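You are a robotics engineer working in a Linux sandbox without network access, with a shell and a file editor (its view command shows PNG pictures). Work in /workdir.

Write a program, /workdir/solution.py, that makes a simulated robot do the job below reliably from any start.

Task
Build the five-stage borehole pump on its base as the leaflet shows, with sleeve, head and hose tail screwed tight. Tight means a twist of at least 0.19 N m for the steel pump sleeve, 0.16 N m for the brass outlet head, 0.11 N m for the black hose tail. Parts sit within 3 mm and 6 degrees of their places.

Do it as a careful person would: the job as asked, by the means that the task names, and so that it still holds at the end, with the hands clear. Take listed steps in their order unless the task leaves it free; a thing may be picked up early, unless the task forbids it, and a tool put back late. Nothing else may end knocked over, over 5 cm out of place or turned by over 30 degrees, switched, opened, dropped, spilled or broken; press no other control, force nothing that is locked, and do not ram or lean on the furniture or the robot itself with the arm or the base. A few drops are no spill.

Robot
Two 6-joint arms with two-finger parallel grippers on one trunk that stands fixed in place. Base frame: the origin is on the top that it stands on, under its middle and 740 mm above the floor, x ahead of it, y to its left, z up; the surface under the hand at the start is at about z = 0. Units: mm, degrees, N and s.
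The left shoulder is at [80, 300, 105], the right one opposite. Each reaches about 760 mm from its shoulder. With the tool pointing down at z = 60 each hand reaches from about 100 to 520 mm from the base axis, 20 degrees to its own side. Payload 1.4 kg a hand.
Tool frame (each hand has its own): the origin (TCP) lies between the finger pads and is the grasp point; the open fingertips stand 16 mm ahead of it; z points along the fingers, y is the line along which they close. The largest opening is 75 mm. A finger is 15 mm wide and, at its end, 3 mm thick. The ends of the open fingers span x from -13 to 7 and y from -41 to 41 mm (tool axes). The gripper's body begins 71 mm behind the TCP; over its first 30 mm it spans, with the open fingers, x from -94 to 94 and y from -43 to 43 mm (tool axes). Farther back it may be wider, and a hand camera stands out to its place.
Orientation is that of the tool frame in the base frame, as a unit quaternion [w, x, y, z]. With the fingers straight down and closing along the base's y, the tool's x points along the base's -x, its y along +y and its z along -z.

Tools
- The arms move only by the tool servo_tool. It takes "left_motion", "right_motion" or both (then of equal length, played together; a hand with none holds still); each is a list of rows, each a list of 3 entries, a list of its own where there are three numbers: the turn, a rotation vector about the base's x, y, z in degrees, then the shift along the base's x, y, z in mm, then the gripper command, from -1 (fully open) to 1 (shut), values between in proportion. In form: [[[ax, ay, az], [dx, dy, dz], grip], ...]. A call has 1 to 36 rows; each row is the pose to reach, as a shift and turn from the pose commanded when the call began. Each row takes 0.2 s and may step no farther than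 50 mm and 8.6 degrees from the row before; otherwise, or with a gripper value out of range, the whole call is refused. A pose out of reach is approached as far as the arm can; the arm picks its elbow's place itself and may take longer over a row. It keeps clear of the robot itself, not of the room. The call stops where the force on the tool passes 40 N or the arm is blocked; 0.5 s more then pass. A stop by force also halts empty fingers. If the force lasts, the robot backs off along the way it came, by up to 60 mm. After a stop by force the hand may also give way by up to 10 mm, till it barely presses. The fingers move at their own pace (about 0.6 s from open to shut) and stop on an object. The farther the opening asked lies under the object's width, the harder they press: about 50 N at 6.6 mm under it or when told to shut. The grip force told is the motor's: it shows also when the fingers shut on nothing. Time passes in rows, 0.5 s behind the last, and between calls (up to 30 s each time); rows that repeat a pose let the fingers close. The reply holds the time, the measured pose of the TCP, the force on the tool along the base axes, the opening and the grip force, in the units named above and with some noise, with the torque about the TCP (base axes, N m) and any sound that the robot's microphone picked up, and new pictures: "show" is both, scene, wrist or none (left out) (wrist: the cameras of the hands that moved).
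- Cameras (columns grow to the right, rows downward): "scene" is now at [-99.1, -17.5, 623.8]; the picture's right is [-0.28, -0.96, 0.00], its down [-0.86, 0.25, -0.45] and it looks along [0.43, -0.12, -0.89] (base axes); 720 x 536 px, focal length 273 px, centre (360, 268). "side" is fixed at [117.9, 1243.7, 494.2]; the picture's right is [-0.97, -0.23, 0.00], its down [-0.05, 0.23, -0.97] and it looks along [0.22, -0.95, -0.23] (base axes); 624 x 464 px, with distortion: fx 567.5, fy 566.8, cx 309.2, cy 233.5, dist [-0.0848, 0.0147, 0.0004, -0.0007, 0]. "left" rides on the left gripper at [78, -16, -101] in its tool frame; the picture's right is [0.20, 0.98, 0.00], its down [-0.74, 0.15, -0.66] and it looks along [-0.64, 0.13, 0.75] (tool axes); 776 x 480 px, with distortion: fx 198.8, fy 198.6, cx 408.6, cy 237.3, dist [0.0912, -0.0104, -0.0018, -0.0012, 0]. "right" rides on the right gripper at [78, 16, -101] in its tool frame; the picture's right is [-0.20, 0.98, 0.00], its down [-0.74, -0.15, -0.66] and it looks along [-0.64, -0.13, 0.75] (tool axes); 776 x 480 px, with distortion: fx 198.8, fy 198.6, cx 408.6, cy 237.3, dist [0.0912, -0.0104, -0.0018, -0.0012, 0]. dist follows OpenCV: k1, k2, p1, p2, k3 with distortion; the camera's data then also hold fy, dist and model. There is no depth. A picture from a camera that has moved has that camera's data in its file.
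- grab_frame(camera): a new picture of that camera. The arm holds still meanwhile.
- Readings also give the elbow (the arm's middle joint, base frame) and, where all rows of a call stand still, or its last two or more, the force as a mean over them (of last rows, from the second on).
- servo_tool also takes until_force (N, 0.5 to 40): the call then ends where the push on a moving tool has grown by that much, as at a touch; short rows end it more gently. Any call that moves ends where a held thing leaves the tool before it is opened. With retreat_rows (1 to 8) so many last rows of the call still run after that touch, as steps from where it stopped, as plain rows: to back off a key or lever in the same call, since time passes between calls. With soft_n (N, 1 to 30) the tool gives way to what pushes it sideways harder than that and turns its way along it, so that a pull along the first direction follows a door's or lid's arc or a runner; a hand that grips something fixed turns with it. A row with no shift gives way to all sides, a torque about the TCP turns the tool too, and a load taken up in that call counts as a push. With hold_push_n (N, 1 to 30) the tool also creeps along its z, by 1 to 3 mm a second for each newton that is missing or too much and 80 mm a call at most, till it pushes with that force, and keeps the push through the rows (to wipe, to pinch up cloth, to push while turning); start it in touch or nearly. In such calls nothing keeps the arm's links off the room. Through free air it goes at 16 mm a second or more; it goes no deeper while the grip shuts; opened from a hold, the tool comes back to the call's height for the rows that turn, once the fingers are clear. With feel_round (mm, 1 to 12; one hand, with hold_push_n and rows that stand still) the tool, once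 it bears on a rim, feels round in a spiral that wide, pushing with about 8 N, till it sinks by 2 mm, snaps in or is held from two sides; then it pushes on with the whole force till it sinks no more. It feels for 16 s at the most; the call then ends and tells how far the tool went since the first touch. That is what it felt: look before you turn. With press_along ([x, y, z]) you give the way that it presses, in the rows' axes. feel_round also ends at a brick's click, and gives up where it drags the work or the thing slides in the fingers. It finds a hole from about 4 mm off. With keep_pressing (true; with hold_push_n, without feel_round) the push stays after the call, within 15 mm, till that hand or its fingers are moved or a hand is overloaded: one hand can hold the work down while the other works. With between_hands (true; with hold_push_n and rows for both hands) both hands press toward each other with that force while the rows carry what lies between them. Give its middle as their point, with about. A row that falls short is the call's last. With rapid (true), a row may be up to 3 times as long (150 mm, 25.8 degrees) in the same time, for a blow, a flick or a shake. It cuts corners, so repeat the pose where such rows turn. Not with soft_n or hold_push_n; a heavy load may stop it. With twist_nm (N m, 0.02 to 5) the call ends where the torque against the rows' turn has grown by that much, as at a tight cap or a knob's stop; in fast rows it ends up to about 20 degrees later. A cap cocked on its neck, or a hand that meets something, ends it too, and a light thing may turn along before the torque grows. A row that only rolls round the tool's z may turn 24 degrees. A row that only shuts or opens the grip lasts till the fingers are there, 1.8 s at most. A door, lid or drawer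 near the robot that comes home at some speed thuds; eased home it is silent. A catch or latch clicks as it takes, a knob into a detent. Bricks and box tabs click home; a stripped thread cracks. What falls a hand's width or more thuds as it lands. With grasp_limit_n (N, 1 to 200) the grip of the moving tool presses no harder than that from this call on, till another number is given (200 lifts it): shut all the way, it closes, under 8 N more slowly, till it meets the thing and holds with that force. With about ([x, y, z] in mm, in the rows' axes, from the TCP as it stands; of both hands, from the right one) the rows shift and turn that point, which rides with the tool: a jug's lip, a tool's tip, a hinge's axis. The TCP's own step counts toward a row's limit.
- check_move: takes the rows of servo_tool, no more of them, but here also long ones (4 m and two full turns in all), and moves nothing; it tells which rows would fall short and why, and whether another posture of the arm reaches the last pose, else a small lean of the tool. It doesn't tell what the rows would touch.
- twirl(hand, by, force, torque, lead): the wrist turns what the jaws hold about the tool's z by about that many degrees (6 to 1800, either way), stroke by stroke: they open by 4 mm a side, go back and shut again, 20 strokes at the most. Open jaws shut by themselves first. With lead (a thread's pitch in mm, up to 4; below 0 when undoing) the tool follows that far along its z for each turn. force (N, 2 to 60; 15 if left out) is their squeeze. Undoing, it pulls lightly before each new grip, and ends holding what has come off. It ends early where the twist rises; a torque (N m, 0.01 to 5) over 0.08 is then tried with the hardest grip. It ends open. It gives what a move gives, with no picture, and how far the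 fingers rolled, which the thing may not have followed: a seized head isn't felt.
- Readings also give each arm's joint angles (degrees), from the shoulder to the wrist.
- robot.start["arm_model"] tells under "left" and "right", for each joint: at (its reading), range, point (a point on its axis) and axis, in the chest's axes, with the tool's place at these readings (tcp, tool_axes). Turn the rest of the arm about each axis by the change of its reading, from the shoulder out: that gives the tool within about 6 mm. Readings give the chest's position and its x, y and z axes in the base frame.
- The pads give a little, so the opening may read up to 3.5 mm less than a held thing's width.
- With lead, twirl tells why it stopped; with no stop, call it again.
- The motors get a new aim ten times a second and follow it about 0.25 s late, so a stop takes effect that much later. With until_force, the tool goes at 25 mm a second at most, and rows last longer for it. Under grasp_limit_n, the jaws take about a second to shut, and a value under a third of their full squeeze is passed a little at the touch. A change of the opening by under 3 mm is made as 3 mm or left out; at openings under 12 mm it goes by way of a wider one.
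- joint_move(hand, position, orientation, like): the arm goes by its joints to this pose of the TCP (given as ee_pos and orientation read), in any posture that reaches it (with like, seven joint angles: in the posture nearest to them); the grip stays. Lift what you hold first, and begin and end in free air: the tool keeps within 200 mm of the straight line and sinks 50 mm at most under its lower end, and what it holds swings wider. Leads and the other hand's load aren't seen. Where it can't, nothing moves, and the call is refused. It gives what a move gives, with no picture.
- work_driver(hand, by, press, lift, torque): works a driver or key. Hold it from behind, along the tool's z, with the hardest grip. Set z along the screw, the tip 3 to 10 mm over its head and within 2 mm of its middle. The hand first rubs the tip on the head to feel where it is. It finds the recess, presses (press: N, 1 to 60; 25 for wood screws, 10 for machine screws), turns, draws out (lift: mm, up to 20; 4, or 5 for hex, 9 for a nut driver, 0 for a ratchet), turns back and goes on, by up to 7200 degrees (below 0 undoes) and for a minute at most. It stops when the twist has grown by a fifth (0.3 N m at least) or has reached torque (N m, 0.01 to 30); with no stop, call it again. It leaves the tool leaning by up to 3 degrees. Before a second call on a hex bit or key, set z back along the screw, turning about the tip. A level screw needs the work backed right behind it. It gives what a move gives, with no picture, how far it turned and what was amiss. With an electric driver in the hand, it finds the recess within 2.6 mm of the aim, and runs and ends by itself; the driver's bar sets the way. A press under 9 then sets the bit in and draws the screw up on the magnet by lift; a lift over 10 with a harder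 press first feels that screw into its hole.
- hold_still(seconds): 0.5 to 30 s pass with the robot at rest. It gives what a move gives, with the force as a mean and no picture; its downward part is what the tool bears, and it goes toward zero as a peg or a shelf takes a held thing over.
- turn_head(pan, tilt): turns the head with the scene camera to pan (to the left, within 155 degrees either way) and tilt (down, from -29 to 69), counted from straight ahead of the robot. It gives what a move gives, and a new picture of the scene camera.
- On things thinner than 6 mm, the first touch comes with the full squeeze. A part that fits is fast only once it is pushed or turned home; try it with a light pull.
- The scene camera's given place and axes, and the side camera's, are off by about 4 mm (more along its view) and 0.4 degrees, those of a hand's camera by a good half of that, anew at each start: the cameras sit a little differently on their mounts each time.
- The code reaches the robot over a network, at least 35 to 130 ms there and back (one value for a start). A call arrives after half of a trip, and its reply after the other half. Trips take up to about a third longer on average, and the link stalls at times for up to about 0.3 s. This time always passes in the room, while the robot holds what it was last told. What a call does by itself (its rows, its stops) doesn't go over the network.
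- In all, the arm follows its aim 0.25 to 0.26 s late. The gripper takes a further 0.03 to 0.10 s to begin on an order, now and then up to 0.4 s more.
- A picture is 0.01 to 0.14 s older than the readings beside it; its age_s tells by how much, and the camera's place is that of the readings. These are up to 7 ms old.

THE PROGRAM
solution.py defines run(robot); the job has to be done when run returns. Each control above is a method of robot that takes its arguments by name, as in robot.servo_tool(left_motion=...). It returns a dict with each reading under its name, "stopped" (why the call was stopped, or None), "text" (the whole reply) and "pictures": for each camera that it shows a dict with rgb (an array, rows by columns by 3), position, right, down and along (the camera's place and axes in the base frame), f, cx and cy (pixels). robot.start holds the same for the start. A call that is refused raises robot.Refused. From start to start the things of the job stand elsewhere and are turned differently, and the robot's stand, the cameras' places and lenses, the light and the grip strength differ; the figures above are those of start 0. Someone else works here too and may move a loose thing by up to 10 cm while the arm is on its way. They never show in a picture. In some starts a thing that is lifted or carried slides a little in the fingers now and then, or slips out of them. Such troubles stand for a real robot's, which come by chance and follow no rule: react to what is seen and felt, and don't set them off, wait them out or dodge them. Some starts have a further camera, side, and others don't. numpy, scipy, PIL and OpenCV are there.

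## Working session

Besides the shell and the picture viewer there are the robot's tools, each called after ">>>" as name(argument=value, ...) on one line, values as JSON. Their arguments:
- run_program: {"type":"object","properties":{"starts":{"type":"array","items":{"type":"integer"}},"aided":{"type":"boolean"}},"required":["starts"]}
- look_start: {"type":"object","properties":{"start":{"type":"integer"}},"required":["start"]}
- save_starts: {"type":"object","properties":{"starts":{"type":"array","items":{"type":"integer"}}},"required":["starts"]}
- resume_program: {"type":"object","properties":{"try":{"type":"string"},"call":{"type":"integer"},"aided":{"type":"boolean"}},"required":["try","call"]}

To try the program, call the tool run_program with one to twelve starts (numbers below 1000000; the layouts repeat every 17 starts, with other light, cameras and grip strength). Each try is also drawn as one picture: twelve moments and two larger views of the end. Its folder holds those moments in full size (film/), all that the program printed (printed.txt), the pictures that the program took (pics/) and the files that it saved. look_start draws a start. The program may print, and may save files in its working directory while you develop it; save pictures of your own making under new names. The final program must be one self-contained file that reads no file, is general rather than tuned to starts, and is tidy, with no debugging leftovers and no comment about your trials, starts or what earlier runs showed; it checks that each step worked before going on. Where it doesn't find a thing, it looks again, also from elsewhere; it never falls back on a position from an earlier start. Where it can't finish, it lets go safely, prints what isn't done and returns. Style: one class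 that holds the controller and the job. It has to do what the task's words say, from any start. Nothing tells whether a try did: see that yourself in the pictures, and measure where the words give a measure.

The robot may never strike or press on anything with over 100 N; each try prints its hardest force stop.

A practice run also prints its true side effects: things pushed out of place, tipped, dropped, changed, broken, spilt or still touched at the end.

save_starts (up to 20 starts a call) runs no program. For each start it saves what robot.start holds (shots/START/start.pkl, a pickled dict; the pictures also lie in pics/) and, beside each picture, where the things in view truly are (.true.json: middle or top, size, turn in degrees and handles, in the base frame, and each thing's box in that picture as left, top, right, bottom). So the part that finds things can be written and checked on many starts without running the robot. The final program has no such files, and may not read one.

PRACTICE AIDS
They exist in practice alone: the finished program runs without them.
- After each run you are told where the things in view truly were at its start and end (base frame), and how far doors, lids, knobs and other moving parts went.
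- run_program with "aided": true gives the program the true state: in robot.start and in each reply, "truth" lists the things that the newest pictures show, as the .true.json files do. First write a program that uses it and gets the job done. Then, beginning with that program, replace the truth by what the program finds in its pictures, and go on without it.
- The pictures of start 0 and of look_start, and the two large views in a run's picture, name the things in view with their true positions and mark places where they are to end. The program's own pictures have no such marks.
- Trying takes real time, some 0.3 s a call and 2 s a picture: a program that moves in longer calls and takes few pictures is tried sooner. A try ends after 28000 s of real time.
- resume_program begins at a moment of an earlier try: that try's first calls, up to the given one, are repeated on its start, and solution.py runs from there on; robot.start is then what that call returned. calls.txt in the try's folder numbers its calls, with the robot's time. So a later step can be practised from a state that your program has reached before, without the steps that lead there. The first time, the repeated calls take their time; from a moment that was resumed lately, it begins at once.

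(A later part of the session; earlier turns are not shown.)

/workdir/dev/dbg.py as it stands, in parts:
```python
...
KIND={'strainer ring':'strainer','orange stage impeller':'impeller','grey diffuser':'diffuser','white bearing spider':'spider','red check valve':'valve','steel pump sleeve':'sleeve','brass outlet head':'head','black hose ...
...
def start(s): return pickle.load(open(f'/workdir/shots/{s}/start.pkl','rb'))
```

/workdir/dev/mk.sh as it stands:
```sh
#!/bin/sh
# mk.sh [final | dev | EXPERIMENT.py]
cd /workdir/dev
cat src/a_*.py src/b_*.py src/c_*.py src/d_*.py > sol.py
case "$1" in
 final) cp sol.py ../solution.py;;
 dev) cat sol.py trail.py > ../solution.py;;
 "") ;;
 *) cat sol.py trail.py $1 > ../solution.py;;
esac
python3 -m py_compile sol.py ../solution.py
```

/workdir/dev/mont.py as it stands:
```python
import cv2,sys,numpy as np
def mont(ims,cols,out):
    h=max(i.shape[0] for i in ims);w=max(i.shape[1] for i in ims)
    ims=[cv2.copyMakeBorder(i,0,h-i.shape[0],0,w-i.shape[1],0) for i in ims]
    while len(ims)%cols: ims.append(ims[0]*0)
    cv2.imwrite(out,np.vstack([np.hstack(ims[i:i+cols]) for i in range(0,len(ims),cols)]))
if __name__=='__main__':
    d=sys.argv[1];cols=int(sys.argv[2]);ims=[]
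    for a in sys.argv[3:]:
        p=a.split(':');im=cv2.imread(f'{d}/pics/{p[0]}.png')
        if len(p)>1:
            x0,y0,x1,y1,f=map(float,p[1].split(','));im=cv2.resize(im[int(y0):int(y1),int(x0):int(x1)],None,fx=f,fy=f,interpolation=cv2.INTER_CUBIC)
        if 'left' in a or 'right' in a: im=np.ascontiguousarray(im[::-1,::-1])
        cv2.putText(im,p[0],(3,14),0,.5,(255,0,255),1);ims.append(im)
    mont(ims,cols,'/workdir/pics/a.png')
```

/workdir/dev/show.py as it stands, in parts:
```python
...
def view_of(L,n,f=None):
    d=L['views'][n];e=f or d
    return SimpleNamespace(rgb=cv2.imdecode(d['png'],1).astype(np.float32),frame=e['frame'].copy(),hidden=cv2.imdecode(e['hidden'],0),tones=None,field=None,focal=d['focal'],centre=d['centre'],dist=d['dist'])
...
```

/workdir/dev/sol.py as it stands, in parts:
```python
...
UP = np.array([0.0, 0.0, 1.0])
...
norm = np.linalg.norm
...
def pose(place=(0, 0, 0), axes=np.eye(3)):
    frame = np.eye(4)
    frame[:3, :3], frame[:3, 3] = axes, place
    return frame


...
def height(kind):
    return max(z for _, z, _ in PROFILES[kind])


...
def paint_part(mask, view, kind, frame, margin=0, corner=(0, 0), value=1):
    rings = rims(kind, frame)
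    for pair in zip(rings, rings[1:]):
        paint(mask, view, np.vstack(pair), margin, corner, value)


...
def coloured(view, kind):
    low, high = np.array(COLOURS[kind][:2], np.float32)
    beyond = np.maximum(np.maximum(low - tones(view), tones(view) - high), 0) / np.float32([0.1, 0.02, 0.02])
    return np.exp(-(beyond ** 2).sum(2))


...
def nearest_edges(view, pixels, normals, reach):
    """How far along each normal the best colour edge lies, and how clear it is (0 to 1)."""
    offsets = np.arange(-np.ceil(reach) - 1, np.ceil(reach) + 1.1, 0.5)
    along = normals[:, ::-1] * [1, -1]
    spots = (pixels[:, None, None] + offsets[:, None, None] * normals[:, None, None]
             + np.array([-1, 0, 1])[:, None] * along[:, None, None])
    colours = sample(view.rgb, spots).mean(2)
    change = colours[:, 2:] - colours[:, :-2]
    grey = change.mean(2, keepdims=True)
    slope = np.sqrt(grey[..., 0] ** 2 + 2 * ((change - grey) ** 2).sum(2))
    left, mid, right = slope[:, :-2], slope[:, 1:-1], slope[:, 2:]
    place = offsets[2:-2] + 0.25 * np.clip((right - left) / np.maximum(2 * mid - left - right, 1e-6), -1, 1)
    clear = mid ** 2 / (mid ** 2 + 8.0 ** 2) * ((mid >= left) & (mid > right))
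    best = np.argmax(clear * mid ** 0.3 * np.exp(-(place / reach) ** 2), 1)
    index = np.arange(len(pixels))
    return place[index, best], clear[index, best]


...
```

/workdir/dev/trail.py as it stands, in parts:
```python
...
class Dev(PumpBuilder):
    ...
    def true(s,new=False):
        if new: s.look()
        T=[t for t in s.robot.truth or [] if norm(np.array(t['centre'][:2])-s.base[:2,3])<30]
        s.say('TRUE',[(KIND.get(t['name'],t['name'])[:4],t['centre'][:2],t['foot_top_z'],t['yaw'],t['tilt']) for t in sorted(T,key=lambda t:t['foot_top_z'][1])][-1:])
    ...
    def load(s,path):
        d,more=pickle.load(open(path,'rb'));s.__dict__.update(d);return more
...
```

```bash
cd /workdir; grep -h -A1 "seated" runs/022_*/out.txt runs/023_*/out.txt | grep -v '^--' | paste - - | sed 's/\[[0-9]* [0-9]*s\]//g' | awk '{$1=$1};1' | sort -t"'" -k2,2 | cut -c1-120 | head -130; tail -qn1 runs/022_*/out.txt runs/023_*/out.txt; python3 - <<'E'
import json,glob
for n in range(17):
    for f in glob.glob(f'/workdir/shots/{n}/pics/*.true.json'):
        T=[t for t in json.load(open(f))['things'] if 'sleeve' in t['name']]
        if T: print(n,T[0]['centre'],T[0]['yaw'],T[0].get('tilt'));break
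E
```

```text
seated None TRUE []
seated [ 0.01 -0.04 0.78 -0.08 -0.15 -0. ] TRUE [('diff', [371.0, -20.0], [129.0, 148.0], -62.0, 0)]
seated [ 0.01 -1.19 0.94 -0.36 -0.23 -0. ] TRUE [('diff', [371.0, -21.0], [148.0, 167.0], 37.0, 0)]
seated [ 0.04 -0.16 0.94 -0.34 -0.07 -0. ] TRUE [('diff', [371.0, -120.0], [148.0, 167.0], 136.0, 0)]
seated [ 0.24 0.02 0.95 -0.27 -0.34 -0. ] TRUE [('diff', [371.0, -20.0], [129.0, 148.0], 67.0, 0)]
seated [ 0.27 0.32 0.79 0.55 -0.25 -0. ] TRUE [('diff', [371.0, -120.0], [129.0, 148.0], 99.0, 0)]
seated [ 0.41 0.65 0.84 -0.33 0.17 -0. ] TRUE [('diff', [371.0, -219.0], [129.0, 148.0], 180.0, 0)]
seated [ 0.5 -0.37 0.64 -0.05 -0.25 -0. ] TRUE [('diff', [371.0, -20.0], [110.0, 129.0], 59.0, 0)]
seated [ 0.57 0.15 1.27 -0.11 0.13 0. ] TRUE [('diff', [371.0, -120.0], [72.0, 91.0], 105.0, 0)]
seated [ 0.62 -0.65 1.05 0.03 0.21 0. ] TRUE [('diff', [371.0, -221.0], [91.0, 110.0], -24.0, 0)]
seated [ 0.64 0.09 0.59 -0.26 -0.04 -0. ] TRUE [('diff', [371.0, -120.0], [110.0, 129.0], 157.0, 0)]
seated [ 0.68 -0.46 1.13 -0.01 0.23 0. ] TRUE [('diff', [371.0, -20.0], [72.0, 91.0], 112.0, 0)]
seated [ 0.83 -0.13 1.19 0.03 0.22 0. ] TRUE [('diff', [371.0, -120.0], [91.0, 110.0], -157.0, 0)]
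seated [ 0.88 0.11 0.78 -0.07 -0.19 -0. ] TRUE [('diff', [371.0, -20.0], [91.0, 110.0], -13.0, 0)]
seated [ 0.88 0.38 0.61 -0.38 -0.23 -0. ] TRUE [('diff', [371.0, -20.0], [110.0, 129.0], -84.0, 0)]
seated [ 0.89 -0.75 1.03 0.29 0.05 -0. ] TRUE [('diff', [371.0, -221.0], [72.0, 91.0], -56.0, 0)]
seated [ 0.93 0. 1.15 -0.14 0.04 0. ] TRUE [('diff', [371.0, -20.0], [91.0, 110.0], -130.0, 0)]
seated [ 0.98 -0.14 0.67 -0.21 0.22 -0. ] TRUE [('diff', [371.0, -220.0], [110.0, 129.0], -14.0, 0)]
seated [-0.13 -0.32 0.92 -0.1 0.03 -0. ] TRUE [('diff', [370.0, -20.0], [72.0, 91.0], -113.0, 0)]
seated [-0.49 -0.93 0.73 0.41 -0.43 -0. ] TRUE [('diff', [370.0, -21.0], [148.0, 167.0], -53.0, 0)]
seated [ 1.9 1.06 -5.46 -0.61 -2.76 0. ] TRUE [('head', [371.0, -23.0], [161.0, 248.0], -144.0, 46)]
seated [-0.09 -0.1 -0.7 -0.44 0.09 -0. ] TRUE [('head', [370.0, -20.0], [186.0, 224.0], 67.0, 0)]
seated [-0.16 0.41 -0.77 0.62 0.13 0. ] TRUE [('head', [370.0, -20.0], [186.0, 224.0], 141.0, 0)]
seated [-0.18 0.46 -0.24 -0.24 0.51 0. ] TRUE [('head', [370.0, -120.0], [186.0, 224.0], 22.0, 0)]
seated [-0.19 -0.76 -0.34 -0.11 0.62 -0. ] TRUE [('head', [370.0, -20.0], [186.0, 224.0], -124.0, 0)]
seated [-0.57 0.38 -6.2 -0.39 0.74 0. ] TRUE [('head', [370.0, -20.0], [181.0, 219.0], -118.0, 0)]
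seated [ 0.12 -0.02 0.56 -0.15 -1. 0. ] TRUE [('impe', [370.0, -20.0], [91.0, 110.0], 144.0, 0)]
seated [ 0.14 0.21 0.56 -0.12 -0.68 0. ] TRUE [('impe', [370.0, -220.0], [91.0, 110.0], 25.0, 0)]
seated [ 0.18 0.14 1.59 0.42 -0.79 -0. ] TRUE [('impe', [370.0, -220.0], [72.0, 91.0], -28.0, 0)]
seated [ 0.23 0.12 1.53 0.15 -1.06 -0. ] TRUE [('impe', [370.0, -20.0], [72.0, 91.0], 30.0, 0)]
seated [ 0.33 0.02 1.34 -0.74 -0.86 -0. ] TRUE [('impe', [370.0, -20.0], [72.0, 91.0], 152.0, 0)]
seated [-0.1 0.15 0.54 -0.52 -0.42 -0. ] TRUE [('impe', [370.0, -220.0], [110.0, 129.0], -93.0, 0)]
seated [-0.17 0.13 1.53 0.47 -0.81 -0. ] TRUE [('impe', [370.0, -120.0], [72.0, 91.0], 87.0, 0)]
seated [-0.23 0.2 0.63 0.05 -0.43 0. ] TRUE [('impe', [370.0, -20.0], [110.0, 129.0], -151.0, 0)]
seated [-0.27 0. 0.95 -0.09 -0.14 -0. ] TRUE [('impe', [370.0, -120.0], [91.0, 110.0], 27.0, 0)]
seated [-0.27 0.27 0.69 -0.13 -0.3 -0. ] TRUE [('impe', [370.0, -20.0], [91.0, 110.0], 85.0, 0)]
seated [-0.46 0.85 0.84 -0.15 -0.53 -0. ] TRUE [('impe', [370.0, -220.0], [129.0, 148.0], 31.0, 0)]
seated [-0.52 -0.16 0.68 -0.1 -0.66 0. ] TRUE [('impe', [370.0, -120.0], [110.0, 129.0], -35.0, 0)]
seated [-0.55 -0.02 0.5 -0.45 -0.62 0. ] TRUE [('impe', [370.0, -120.0], [129.0, 148.0], 151.0, 0)]
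seated [-0.57 0.02 0.24 -0.13 -0.82 -0. ] TRUE [('impe', [370.0, -20.0], [129.0, 148.0], -31.0, 0)]
seated [-0.59 0.39 0.51 0.1 -0.76 -0. ] TRUE [('impe', [370.0, -20.0], [148.0, 167.0], 151.0, 0)]
seated [-0.65 0.26 0.7 0.11 -0.41 0. ] TRUE [('impe', [370.0, -20.0], [110.0, 129.0], 148.0, 0)]
seated [-0.65 0.6 0.81 -0.35 -0.71 0. ] TRUE [('impe', [370.0, -220.0], [148.0, 167.0], 91.0, 0)]
seated [-0.85 0.25 0.85 0.09 -0.54 0. ] TRUE [('impe', [370.0, -20.0], [129.0, 148.0], 153.0, 0)]
seated [-0.9 -0.38 0.69 -0.11 -0.9 0. ] TRUE [('impe', [370.0, -120.0], [148.0, 167.0], -156.0, 0)]
seated [-1.15 0.37 0.85 0.11 -0.64 -0. ] TRUE [('impe', [370.0, -20.0], [148.0, 167.0], -90.0, 0)]
seated None TRUE [('slee', [370.0, -20.0], [67.0, 194.0], 133.0, 0)]
seated None TRUE [('slee', [370.0, -20.0], [67.0, 194.0], 133.0, 0)]
seated None TRUE [('slee', [370.0, -20.0], [67.0, 194.0], 135.0, 0)]
seated None TRUE [('slee', [370.0, -20.0], [67.0, 194.0], 136.0, 0)]
seated None TRUE [('slee', [370.0, -20.0], [67.0, 194.0], 136.0, 180)]
seated [ 6.92 6.64 7.78 -0.44 0.29 0. ] TRUE [('slee', [370.0, -20.0], [67.0, 194.0], 134.0, 0)]
seated [-0.56 1.59 8.85 -1.41 1.41 -0. ] TRUE [('slee', [370.0, -120.0], [67.0, 194.0], -91.0, 0)]
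seated [-0.68 0.09 0.36 -0.16 0.23 0. ] TRUE [('spid', [370.0, -20.0], [167.0, 179.0], -139.0, 0)]
seated [-0.88 -0.4 0.28 -0.37 0.2 -0. ] TRUE [('spid', [370.0, -20.0], [167.0, 179.0], 51.0, 0)]
seated [-0.9 0.24 0.31 -0.4 -0.13 0. ] TRUE [('spid', [370.0, -119.0], [167.0, 179.0], -99.0, 0)]
seated [ 0.18 -0.12 1.06 0.43 -0.28 -0. ] TRUE [('stra', [370.0, -20.0], [32.0, 62.0], -127.0, 0)]
seated [ 0.43 -0.05 0.45 -0.35 -0.08 0. ] TRUE [('stra', [370.0, -20.0], [32.0, 62.0], 140.0, 0)]
seated [-0.33 0.83 -0.03 1.1 0.87 -0. ] TRUE [('stra', [370.0, -220.0], [32.0, 62.0], -168.0, 0)]
seated [-0.4 -0.58 0.61 -0.42 0.14 -0. ] TRUE [('stra', [370.0, -121.0], [32.0, 62.0], 84.0, 0)]
seated [-0.25 -0.29 -0.16 -0.07 1.18 0. ] TRUE [('tail', [370.0, -20.0], [213.0, 259.0], -18.0, 0)]
seated [-1.18 0.09 -1.66 0.33 -1.17 -0. ] TRUE [('tail', [370.0, -20.0], [213.0, 259.0], 106.0, 0)]
seated [ 0.24 0.17 -0.85 -0.05 0.24 -0. ] TRUE [('valv', [370.0, -20.0], [208.0, 234.0], -21.0, 0)]
seated [ 0.42 0.03 -0.43 0.21 0.56 0. ] TRUE [('valv', [371.0, -20.0], [208.0, 234.0], 1.0, 0)]
real 1641 cpu 237
real 1116 cpu 349
real 1262 cpu 201
real 1602 cpu 239
real 718 cpu 41
real 1325 cpu 80
real 1444 cpu 56
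real 1181 cpu 61
real 741 cpu 152
real 689 cpu 196
0 [240.0, -19.0, 30.0] -163.0 90
1 [359.0, 363.0, 30.0] 35.0 90
2 [456.0, 92.0, 30.0] 29.0 90
3 [323.0, 277.0, 30.0] -140.0 90
4 [398.0, 28.0, 64.0] -76.0 0
5 [463.0, 19.0, 30.0] 90.0 90
6 [163.0, 170.0, 30.0] -122.0 90
7 [465.0, 19.0, 30.0] -69.0 90
8 [418.0, 75.0, 30.0] -15.0 90
9 [185.0, -8.0, 30.0] -44.0 90
10 [582.0, 451.0, 30.0] -86.0 90
11 [438.0, 312.0, 30.0] 124.0 90
12 [198.0, 365.0, 30.0] 145.0 90
13 [135.0, 89.0, 30.0] 33.0 90
14 [229.0, -48.0, 30.0] 166.0 90
15 [456.0, -98.0, 30.0] -133.0 90
16 [481.0, 130.0, 30.0] 121.0 90
```

View /workdir/start0/pics/000_scene.png

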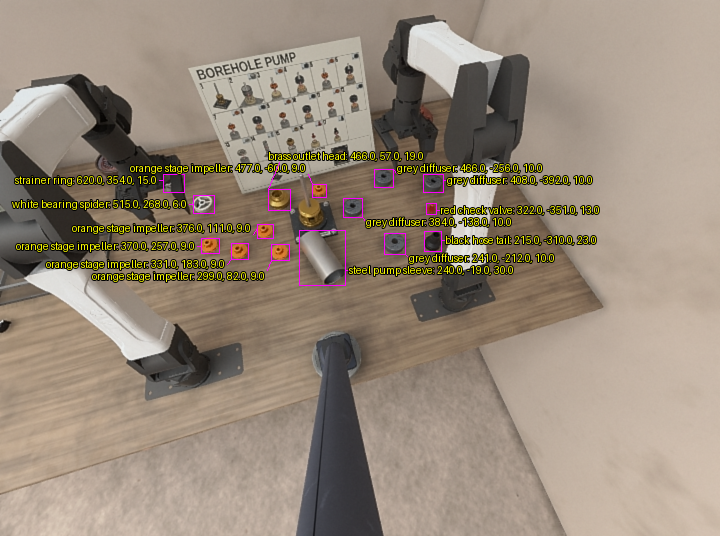

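```bash
cd /workdir/dev; ./mk.sh; cat > t40.py <<'E'
import sys,pickle,glob
from show import *
def stats(rgb):
    g=rgb.mean(2);l=np.log(g+8)
    # noise
    hp=g-cv2.blur(g,(3,3));noise=np.median(abs(hp))*1.48
    def grad(s):
        b=cv2.GaussianBlur(g,(0,0),s) if s else g
        return np.hypot(cv2.Scharr(b,-1,1,0,scale=1/32),cv2.Scharr(b,-1,0,1,scale=1/32))
    a,b=grad(0),grad(1.5)
    m=b>np.percentile(b,99.3)
    return np.median(g),noise,np.percentile(a[m]/b[m],75)
for n in range(17):
    st=pickle.load(open(f'../shots/{n}/start.pkl','rb'))
    print(n,*[f"{c} {np.array(stats(np.float32(st['pictures'][c]['rgb']))).round(2)}" for c in('scene','left','right')])
for run in sorted(glob.glob('../runs/02[23]_*')):
    L=pickle.load(open(run+'/log.pkl','rb'));S={}
    for f in L['finds']:
        c=L['views'][f['view']]['cam'];k='fing' if f['model'].fixed is not None else f['model'].shown[-1][0][:5]+str(min(len(f['model'].shown),2))
        S.setdefault(c,{}).setdefault(k,[]).append(f['res'].score)
    for c in('left','right'):
        print(run[8:],c,' '.join(f'{k}:{np.median(v):.2f}' for k,v in sorted(S.get(c,{}).items())))
E
OMP_NUM_THREADS=1 python3 t40.py
```

```text
0 scene [150.67   1.04   2.14] left [159.33   1.37   2.  ] right [140.     0.77   1.76]
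1 scene [142.     2.41   2.34] left [119.33   1.81   1.73] right [127.     1.26   2.07]
2 scene [140.67   1.97   2.36] left [117.67   0.93   2.14] right [137.33   0.93   1.95]
3 scene [159.     1.97   2.2 ] left [116.     1.32   2.04] right [136.67   0.77   2.08]
4 scene [148.67   2.25   2.43] left [138.67   1.75   2.14] right [116.     1.26   1.76]
5 scene [147.67   1.97   2.63] left [163.33   1.43   2.06] right [168.67   0.77   2.11]
6 scene [140.33   1.59   2.41] left [131.     2.19   2.06] right [113.67   0.99   2.15]
7 scene [125.67   1.26   2.63] left [115.33   2.08   1.75] right [123.     1.48   2.13]
8 scene [139.67   2.03   2.19] left [124.     1.64   1.71] right [110.     1.21   1.68]
9 scene [156.33   1.26   2.12] left [142.33   0.93   1.76] right [137.33   1.86   1.72]
10 scene [145.     2.3    2.67] left [128.     1.64   2.18] right [122.67   0.6    1.63]
11 scene [143.33   1.48   2.2 ] left [141.     2.19   2.3 ] right [126.     1.15   2.32]
12 scene [136.     2.25   2.66] left [116.67   1.1    2.03] right [130.33   1.1    1.84]
13 scene [118.67   2.19   2.18] left [110.67   0.82   1.99] right [121.33   1.1    1.87]
14 scene [128.33   1.21   2.47] left [103.     0.88   2.02] right [116.67   1.04   1.7 ]
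15 scene [127.     1.37   2.63] left [120.67   1.04   2.  ] right [108.67   1.15   1.77]
16 scene [117.     1.53   2.34] left [117.67   0.93   2.21] right [117.33   1.15   2.07]
022_start0 left diffu1:0.65 diffu2:0.53 fing:0.97 head1:0.50 impel1:0.69 impel2:0.57 shaft2:0.68 sleev1:0.60 spide1:0.69 spide2:0.61 strai1:0.65 strai2:0.68
022_start0 right diffu1:0.58 diffu2:0.50 fing:0.93 head1:0.50 head2:0.52 impel1:0.62 impel2:0.47 shaft2:0.61 sleev1:0.65 spide1:0.70 spide2:0.44 strai1:0.68 strai2:0.51
022_start15 left diffu1:0.60 diffu2:0.53 fing:0.98 impel1:0.64 impel2:0.51 shaft2:0.63 strai1:0.68 strai2:0.62
022_start15 right diffu1:0.52 diffu2:0.47 fing:0.94 impel1:0.65 impel2:0.50 shaft2:0.56 strai1:0.54 strai2:0.55
022_start3 left diffu1:0.70 diffu2:0.55 fing:0.96 impel1:0.68 impel2:0.59 shaft2:0.68 sleev1:0.63 spide1:0.71 spide2:0.53 strai1:0.67 strai2:0.73
022_start3 right diffu1:0.68 diffu2:0.62 fing:0.96 impel1:0.67 impel2:0.58 shaft2:0.72 sleev1:0.80 spide1:0.71 spide2:0.64 strai1:0.76 strai2:0.77
022_start4 left diffu1:0.67 diffu2:0.54 fing:0.98 head1:0.51 impel1:0.69 impel2:0.53 shaft2:0.69 sleev1:0.73 spide1:0.79 spide2:0.28 strai1:0.72 strai2:0.46
022_start4 right diffu1:0.56 diffu2:0.55 fing:0.94 head1:0.46 head2:0.55 impel1:0.62 impel2:0.49 shaft2:0.60 sleev1:0.62 spide1:0.63 spide2:0.45 strai1:0.63 strai2:0.56
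023_start0 left fing:0.97 head1:0.52 shaft1:0.00 shaft2:0.68 sleev1:0.71
023_start0 right fing:0.93 head1:0.46 head2:0.46 shaft1:0.00 shaft2:0.59 sleev1:0.69
023_start1 left fing:0.92 head1:0.46 head2:0.49 shaft1:0.00 shaft2:0.54 sleev1:0.56 tail1:0.52 valve1:0.82
023_start1 right fing:0.98 head1:0.54 head2:0.59 shaft1:0.00 shaft2:0.71 sleev1:0.76 tail1:0.68 tail2:0.67 valve1:0.80
023_start2 left fing:0.96 head1:0.50 shaft1:0.00 shaft2:0.66 sleev1:0.62
023_start2 right fing:0.96 head1:0.51 head2:0.49 shaft1:0.00 shaft2:0.70 sleev1:0.75
023_start3 left fing:0.96 head1:0.53 head2:0.57 shaft1:0.00 shaft2:0.68 sleev1:0.67 tail1:0.66 valve1:0.87
023_start3 right fing:0.96 head1:0.51 head2:0.57 shaft1:0.00 shaft2:0.71 sleev1:0.77 tail1:0.71 tail2:0.66 valve1:0.78
023_start5 left fing:0.97 head1:0.46 shaft1:0.00 shaft2:0.68 sleev1:0.71
023_start5 right fing:0.97 shaft1:0.00 shaft2:0.70 sleev1:0.78
023_start8 left fing:0.93 shaft2:0.57 sleev1:0.35
023_start8 right diffu1:0.49 fing:0.91 head1:0.39 shaft2:0.58 sleev1:0.17 tail1:0.61
```

```bash
cd /workdir/dev; cut -c1-150 ../runs/023_start8/out.txt | head -50; python3 - <<'E'
from show import *
L=load('023_start8')
print([(j,f['view'],f['model'].shown[-1][0][:4],round(f['res'].score,2)) for j,f in enumerate(L['finds']) if f['model'].fixed is None and len(f['model'].shown)==1])
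E
```

```text
[32 69s] kept prep
[33 69s] == pick sleeve right 60 58 [418.  70.] 160 1.41
[35 81s] PICK FAILED 75.0
[37 89s] == pick sleeve right 60 58 [418.  70.] 160 1.39
[39 100s] PICK FAILED 75.0
[41 109s] == pick sleeve right 110 81 [ 501. -656.] 0 1.17
[43 117s] PICK FAILED 73.8
[45 121s] == pick sleeve right 110 63 [ 426. -655.] 0 1.19
   STOPPED 46 stopped in row 12 (right hand): the arm was blocked; the commanded pose is now the measured one
[47 128s] PICK FAILED 75.0
[49 132s] == pick sleeve left 60 22 [321. 629.] up 1.14
[51 138s] PICK FAILED 75.0
[53 142s] == pick sleeve left 60 23 [321. 632.] up 1.13
[55 149s] PICK FAILED 75.0
[57 153s] == pick sleeve left 60 50 [470. 582.] 90 1.11
[59 162s] PICK FAILED 75.0
[61 169s] == pick sleeve left 60 50 [470. 582.] 90 1.1
[63 178s] PICK FAILED 75.0
[63 178s] TROUBLE it can't be picked up
[65 185s] == pick sleeve right 60 36 [ 278. -655.] 0 1.15
   STOPPED 66 stopped in row 22 (right hand): the arm was blocked (forearm on something outside); the commanded pose is now the measured one
[67 193s] PICK FAILED 75.0
[69 198s] == pick sleeve right 110 77 [ 486. -655.] 0 1.23
[71 206s] PICK FAILED 73.8
[73 211s] == pick sleeve right 110 63 [ 429. -654.] 0 1.14
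   STOPPED 74 stopped in row 13 (right hand): the arm was blocked; the commanded pose is now the measured one
[75 217s] PICK FAILED 75.0
[77 221s] == pick sleeve right 60 36 [ 278. -655.] 0 1.09
   STOPPED 78 stopped in row 22 (right hand): the arm was blocked (forearm on something outside); the commanded pose is now the measured one
[79 230s] PICK FAILED 75.0
[81 235s] == pick sleeve right 110 88 [ 524. -650.] 0 1.07
[83 243s] PICK FAILED 74.1
[85 248s] == pick tail right 15 46 [ 474. -194.] up 1.46
[100 298s] SET DOWN [ 340. -360.] up
[102 301s] == pick diffuser right 25 45 [ 439. -392.] up 1.47
[117 329s] SET DOWN [ 460. -320.] up
[119 332s] == pick diffuser right 35 45 [ 464. -318.] up 1.47
[132 390s] SET DOWN [400. 120.] up
[132 390s] TROUBLE it can't be picked up
[134 395s] == pick head right 45 47 [466. -83.] up 1.62
[136 403s] PICK FAILED 74.7
[138 408s] == pick head right 45 47 [466. -83.] up 1.6
[140 416s] PICK FAILED 74.7
[142 420s] == pick diffuser right 45 42 [ 345. -251.] up 1.55
[155 446s] SET DOWN [ 440. -260.] up
[157 450s] == pick diffuser right 25 45 [ 446. -257.] up 1.5
[172 477s] SET DOWN [ 440. -260.] up
[174 480s] == pick diffuser right 25 45 [ 443. -259.] up 1.46
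[189 507s] SET DOWN [ 440. -260.] up
[191 510s] == pick diffuser right 25 45 [ 443. -262.] up 1.44
[(16, 17, 'slee', np.float64(0.4)), (17, 19, 'slee', np.float64(0.24)), (18, 21, 'slee', np.float64(0.05)), (19, 23, 'slee', np.float64(0.16)), (20, 25, 'slee', np.float64(0.34)), (21, 27, 'slee', np.float64(0.3)), (22, 29, 'slee', np.float64(0.36)), (23, 31, 'slee', np.float64(0.38)), (24, 33, 'slee', np.float64(0.24)), (25, 35, 'slee', np.float64(0.04)), (26, 37, 'slee', np.float64(0.17)), (27, 39, 'slee', np.float64(0.29)), (28, 41, 'slee', np.float64(0.04)), (29, 43, 'tail', np.float64(0.59)), (30, 44, 'tail', np.float64(0.61)), (31, 45, 'tail', np.float64(0.61)), (32, 47, 'diff', np.float64(0.47)), (33, 48, 'diff', np.float64(0.44)), (34, 49, 'diff', np.float64(0.49)), (35, 51, 'diff', np.float64(0.42)), (36, 52, 'diff', np.float64(0.49)), (37, 54, 'head', np.float64(0.4)), (38, 56, 'head', np.float64(0.38)), (39, 58, 'diff', np.float64(0.46)), (40, 59, 'diff', np.float64(0.51)), (41, 61, 'diff', np.float64(0.51)), (42, 62, 'diff', np.float64(0.52)), (43, 63, 'diff', np.float64(0.51)), (44, 65, 'diff', np.float64(0.48)), (45, 66, 'diff', np.float64(0.46)), (46, 67, 'diff', np.float64(0.53)), (47, 69, 'diff', np.float64(0.06)), (48, 71, 'diff', np.float64(0.51)), (49, 72, 'diff', np.float64(0.56)), (50, 73, 'diff', np.float64(0.52)), (51, 75, 'diff', np.float64(0.48)), (52, 76, 'diff', np.float64(0.46)), (53, 77, 'diff', np.float64(0.53))]
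```

```bash
cd /workdir/dev; python3 show.py 023_start8 4 300 f16 f17 f20 f23 f37 f38 f35 f47 w16 w25 >/dev/null; python3 - <<'E'
import cv2;print(cv2.imread('/workdir/pics/a.png').shape)
E
```

```text
(1005, 1940, 3)
```

View /workdir/pics/a.png

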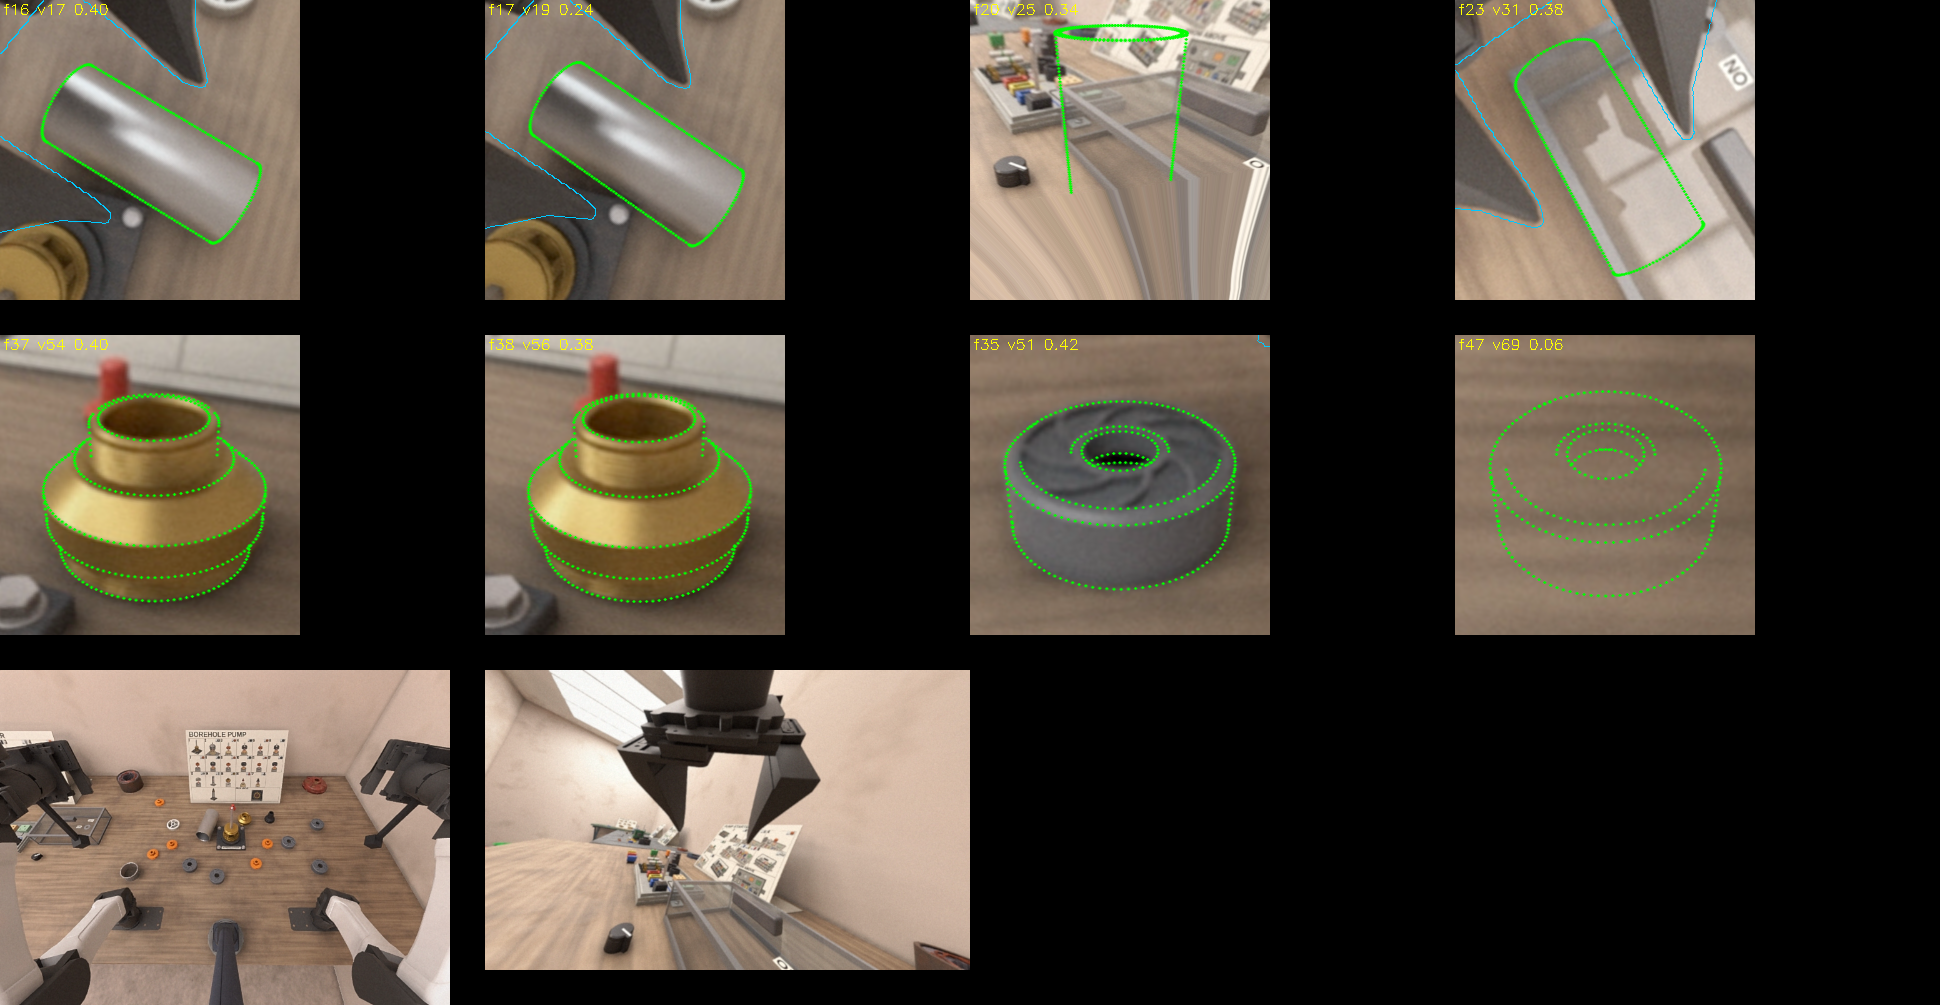

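```bash
cd /workdir/dev; cat > t41.py <<'E'
import sys,pickle,glob
from show import *
import sol
from dbg import KIND
src=open('sol.py').read()
def variant(fl):
    g={};exec(src.replace('8.0 ** 2',fl),g);return g
V=[variant('8.0 ** 2'),variant('5.0 ** 2')]
def likeness(view,kind,frame):
    m=np.zeros(view.hidden.shape,np.uint8);paint_part(m,view,kind,frame)
    m=(cv2.erode(m,np.ones((3,3),np.uint8))>0)&(view.hidden==0)
    return (coloured(view,kind)*(1-.7*coloured(view,'wood')))[m].sum()/max(m.sum(),1)
R={}
for run in sorted(glob.glob('../runs/02[23]_*')):
    L=pickle.load(open(run+'/log.pkl','rb'))
    for j,f in enumerate(L['finds']):
        m=f['model']
        if m.fixed is None and len(m.shown)==1 and f['slack'][2]==2 and f['slack'][3]==.5:
            k=m.shown[0][0];v=view_of(L,f['view'],f);F=f['res'].frame
            T=[t for t in L['views'][f['view']]['truth'] or [] if KIND.get(t['name'])==k]
            d=min([norm(np.array(t['centre'])[:2]-F[:2,3]) for t in T]+[99])
            sc=[g['fit'](v,m,F,f['prior'],f['slack']).score for g in V]
            lk=likeness(v,k,F@pose(-UP*height(k)/2))
            if d>8: print('FALSE',run[8:],j,k,round(d),np.round(sc+[lk],2))
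            else: R.setdefault(k,[]).append(sc+[lk])
for k,v in R.items(): print(k,len(v),'min',np.min(v,0).round(2),'med',np.median(v,0).round(2))
E
OMP_NUM_THREADS=1 python3 t41.py
```

```text
FALSE 022_start15 15 strainer 21 [0.52 0.55 0.84]
FALSE 022_start15 16 strainer 16 [0.48 0.53 0.79]
FALSE 022_start15 17 strainer 16 [0.49 0.53 0.78]
FALSE 022_start15 18 strainer 23 [0.48 0.52 0.8 ]
FALSE 022_start15 19 strainer 17 [0.49 0.54 0.79]
FALSE 022_start15 20 strainer 14 [0.53 0.58 0.76]
FALSE 022_start15 37 impeller 12 [0.66 0.72 0.97]
FALSE 022_start15 52 diffuser 14 [0.43 0.55 0.81]
FALSE 022_start15 73 impeller 11 [0.64 0.7  0.78]
FALSE 022_start15 96 diffuser 12 [0.47 0.57 0.19]
FALSE 022_start15 109 impeller 12 [0.68 0.73 0.99]
FALSE 022_start15 124 diffuser 14 [0.41 0.53 0.81]
FALSE 022_start15 125 diffuser 15 [0.41 0.52 0.81]
FALSE 022_start15 142 impeller 11 [0.65 0.71 0.98]
FALSE 022_start15 143 impeller 14 [0.68 0.73 0.98]
FALSE 022_start15 162 diffuser 14 [0.42 0.55 0.81]
FALSE 022_start15 163 diffuser 15 [0.41 0.53 0.82]
FALSE 022_start15 180 impeller 12 [0.72 0.77 0.99]
FALSE 022_start15 181 impeller 11 [0.71 0.76 0.98]
FALSE 022_start15 183 impeller 11 [0.68 0.74 0.97]
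FALSE 022_start15 184 impeller 13 [0.68 0.74 0.97]
FALSE 022_start15 207 diffuser 11 [0.47 0.61 0.88]
FALSE 022_start3 16 strainer 8 [0.61 0.65 0.8 ]
FALSE 022_start3 17 strainer 8 [0.62 0.65 0.85]
FALSE 022_start3 212 spider 8 [0.91 0.93 0.64]
FALSE 022_start4 91 diffuser 74 [0.07 0.12 0.11]
FALSE 023_start1 16 sleeve 11 [0.56 0.65 0.96]
FALSE 023_start1 17 sleeve 11 [0.52 0.64 0.96]
FALSE 023_start1 37 head 11 [0.49 0.55 0.95]
FALSE 023_start1 61 valve 11 [0.73 0.79 1.  ]
FALSE 023_start2 39 head 99 [0.53 0.56 0.86]
FALSE 023_start5 16 sleeve 99 [0.17 0.24 0.42]
FALSE 023_start5 17 sleeve 99 [0.16 0.23 0.4 ]
FALSE 023_start5 44 head 99 [0.55 0.58 0.75]
FALSE 023_start5 46 head 99 [0.33 0.39 0.85]
FALSE 023_start5 47 head 99 [0.37 0.42 0.81]
FALSE 023_start8 18 sleeve 99 [0.05 0.1  0.68]
FALSE 023_start8 19 sleeve 99 [0.15 0.23 0.98]
FALSE 023_start8 20 sleeve 99 [0.34 0.38 0.15]
FALSE 023_start8 21 sleeve 99 [0.33 0.4  0.15]
FALSE 023_start8 22 sleeve 99 [0.36 0.44 0.99]
FALSE 023_start8 23 sleeve 99 [0.38 0.46 0.99]
FALSE 023_start8 24 sleeve 99 [0.24 0.34 0.08]
FALSE 023_start8 25 sleeve 99 [0.04 0.1  0.63]
FALSE 023_start8 26 sleeve 99 [0.16 0.25 0.98]
FALSE 023_start8 27 sleeve 99 [0.28 0.4  0.1 ]
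FALSE 023_start8 28 sleeve 99 [0.05 0.11 0.57]
FALSE 023_start8 30 tail 8 [0.61 0.7  0.73]
FALSE 023_start8 47 diffuser 90 [0.07 0.14 0.  ]
strainer 4 min [0.59 0.63 0.73] med [0.64 0.68 0.78]
impeller 19 min [0.65 0.7  0.88] med [0.78 0.8  0.98]
diffuser 34 min [0.41 0.52 0.  ] med [0.48 0.59 0.88]
spider 3 min [0.87 0.9  0.6 ] med [0.9  0.91 0.63]
sleeve 18 min [0.26 0.37 0.59] med [0.64 0.72 0.9 ]
head 6 min [0.38 0.43 0.78] med [0.46 0.52 0.9 ]
tail 5 min [0.59 0.67 0.73] med [0.61 0.68 0.91]
valve 1 min [0.74 0.78 0.97] med [0.74 0.78 0.97]
```

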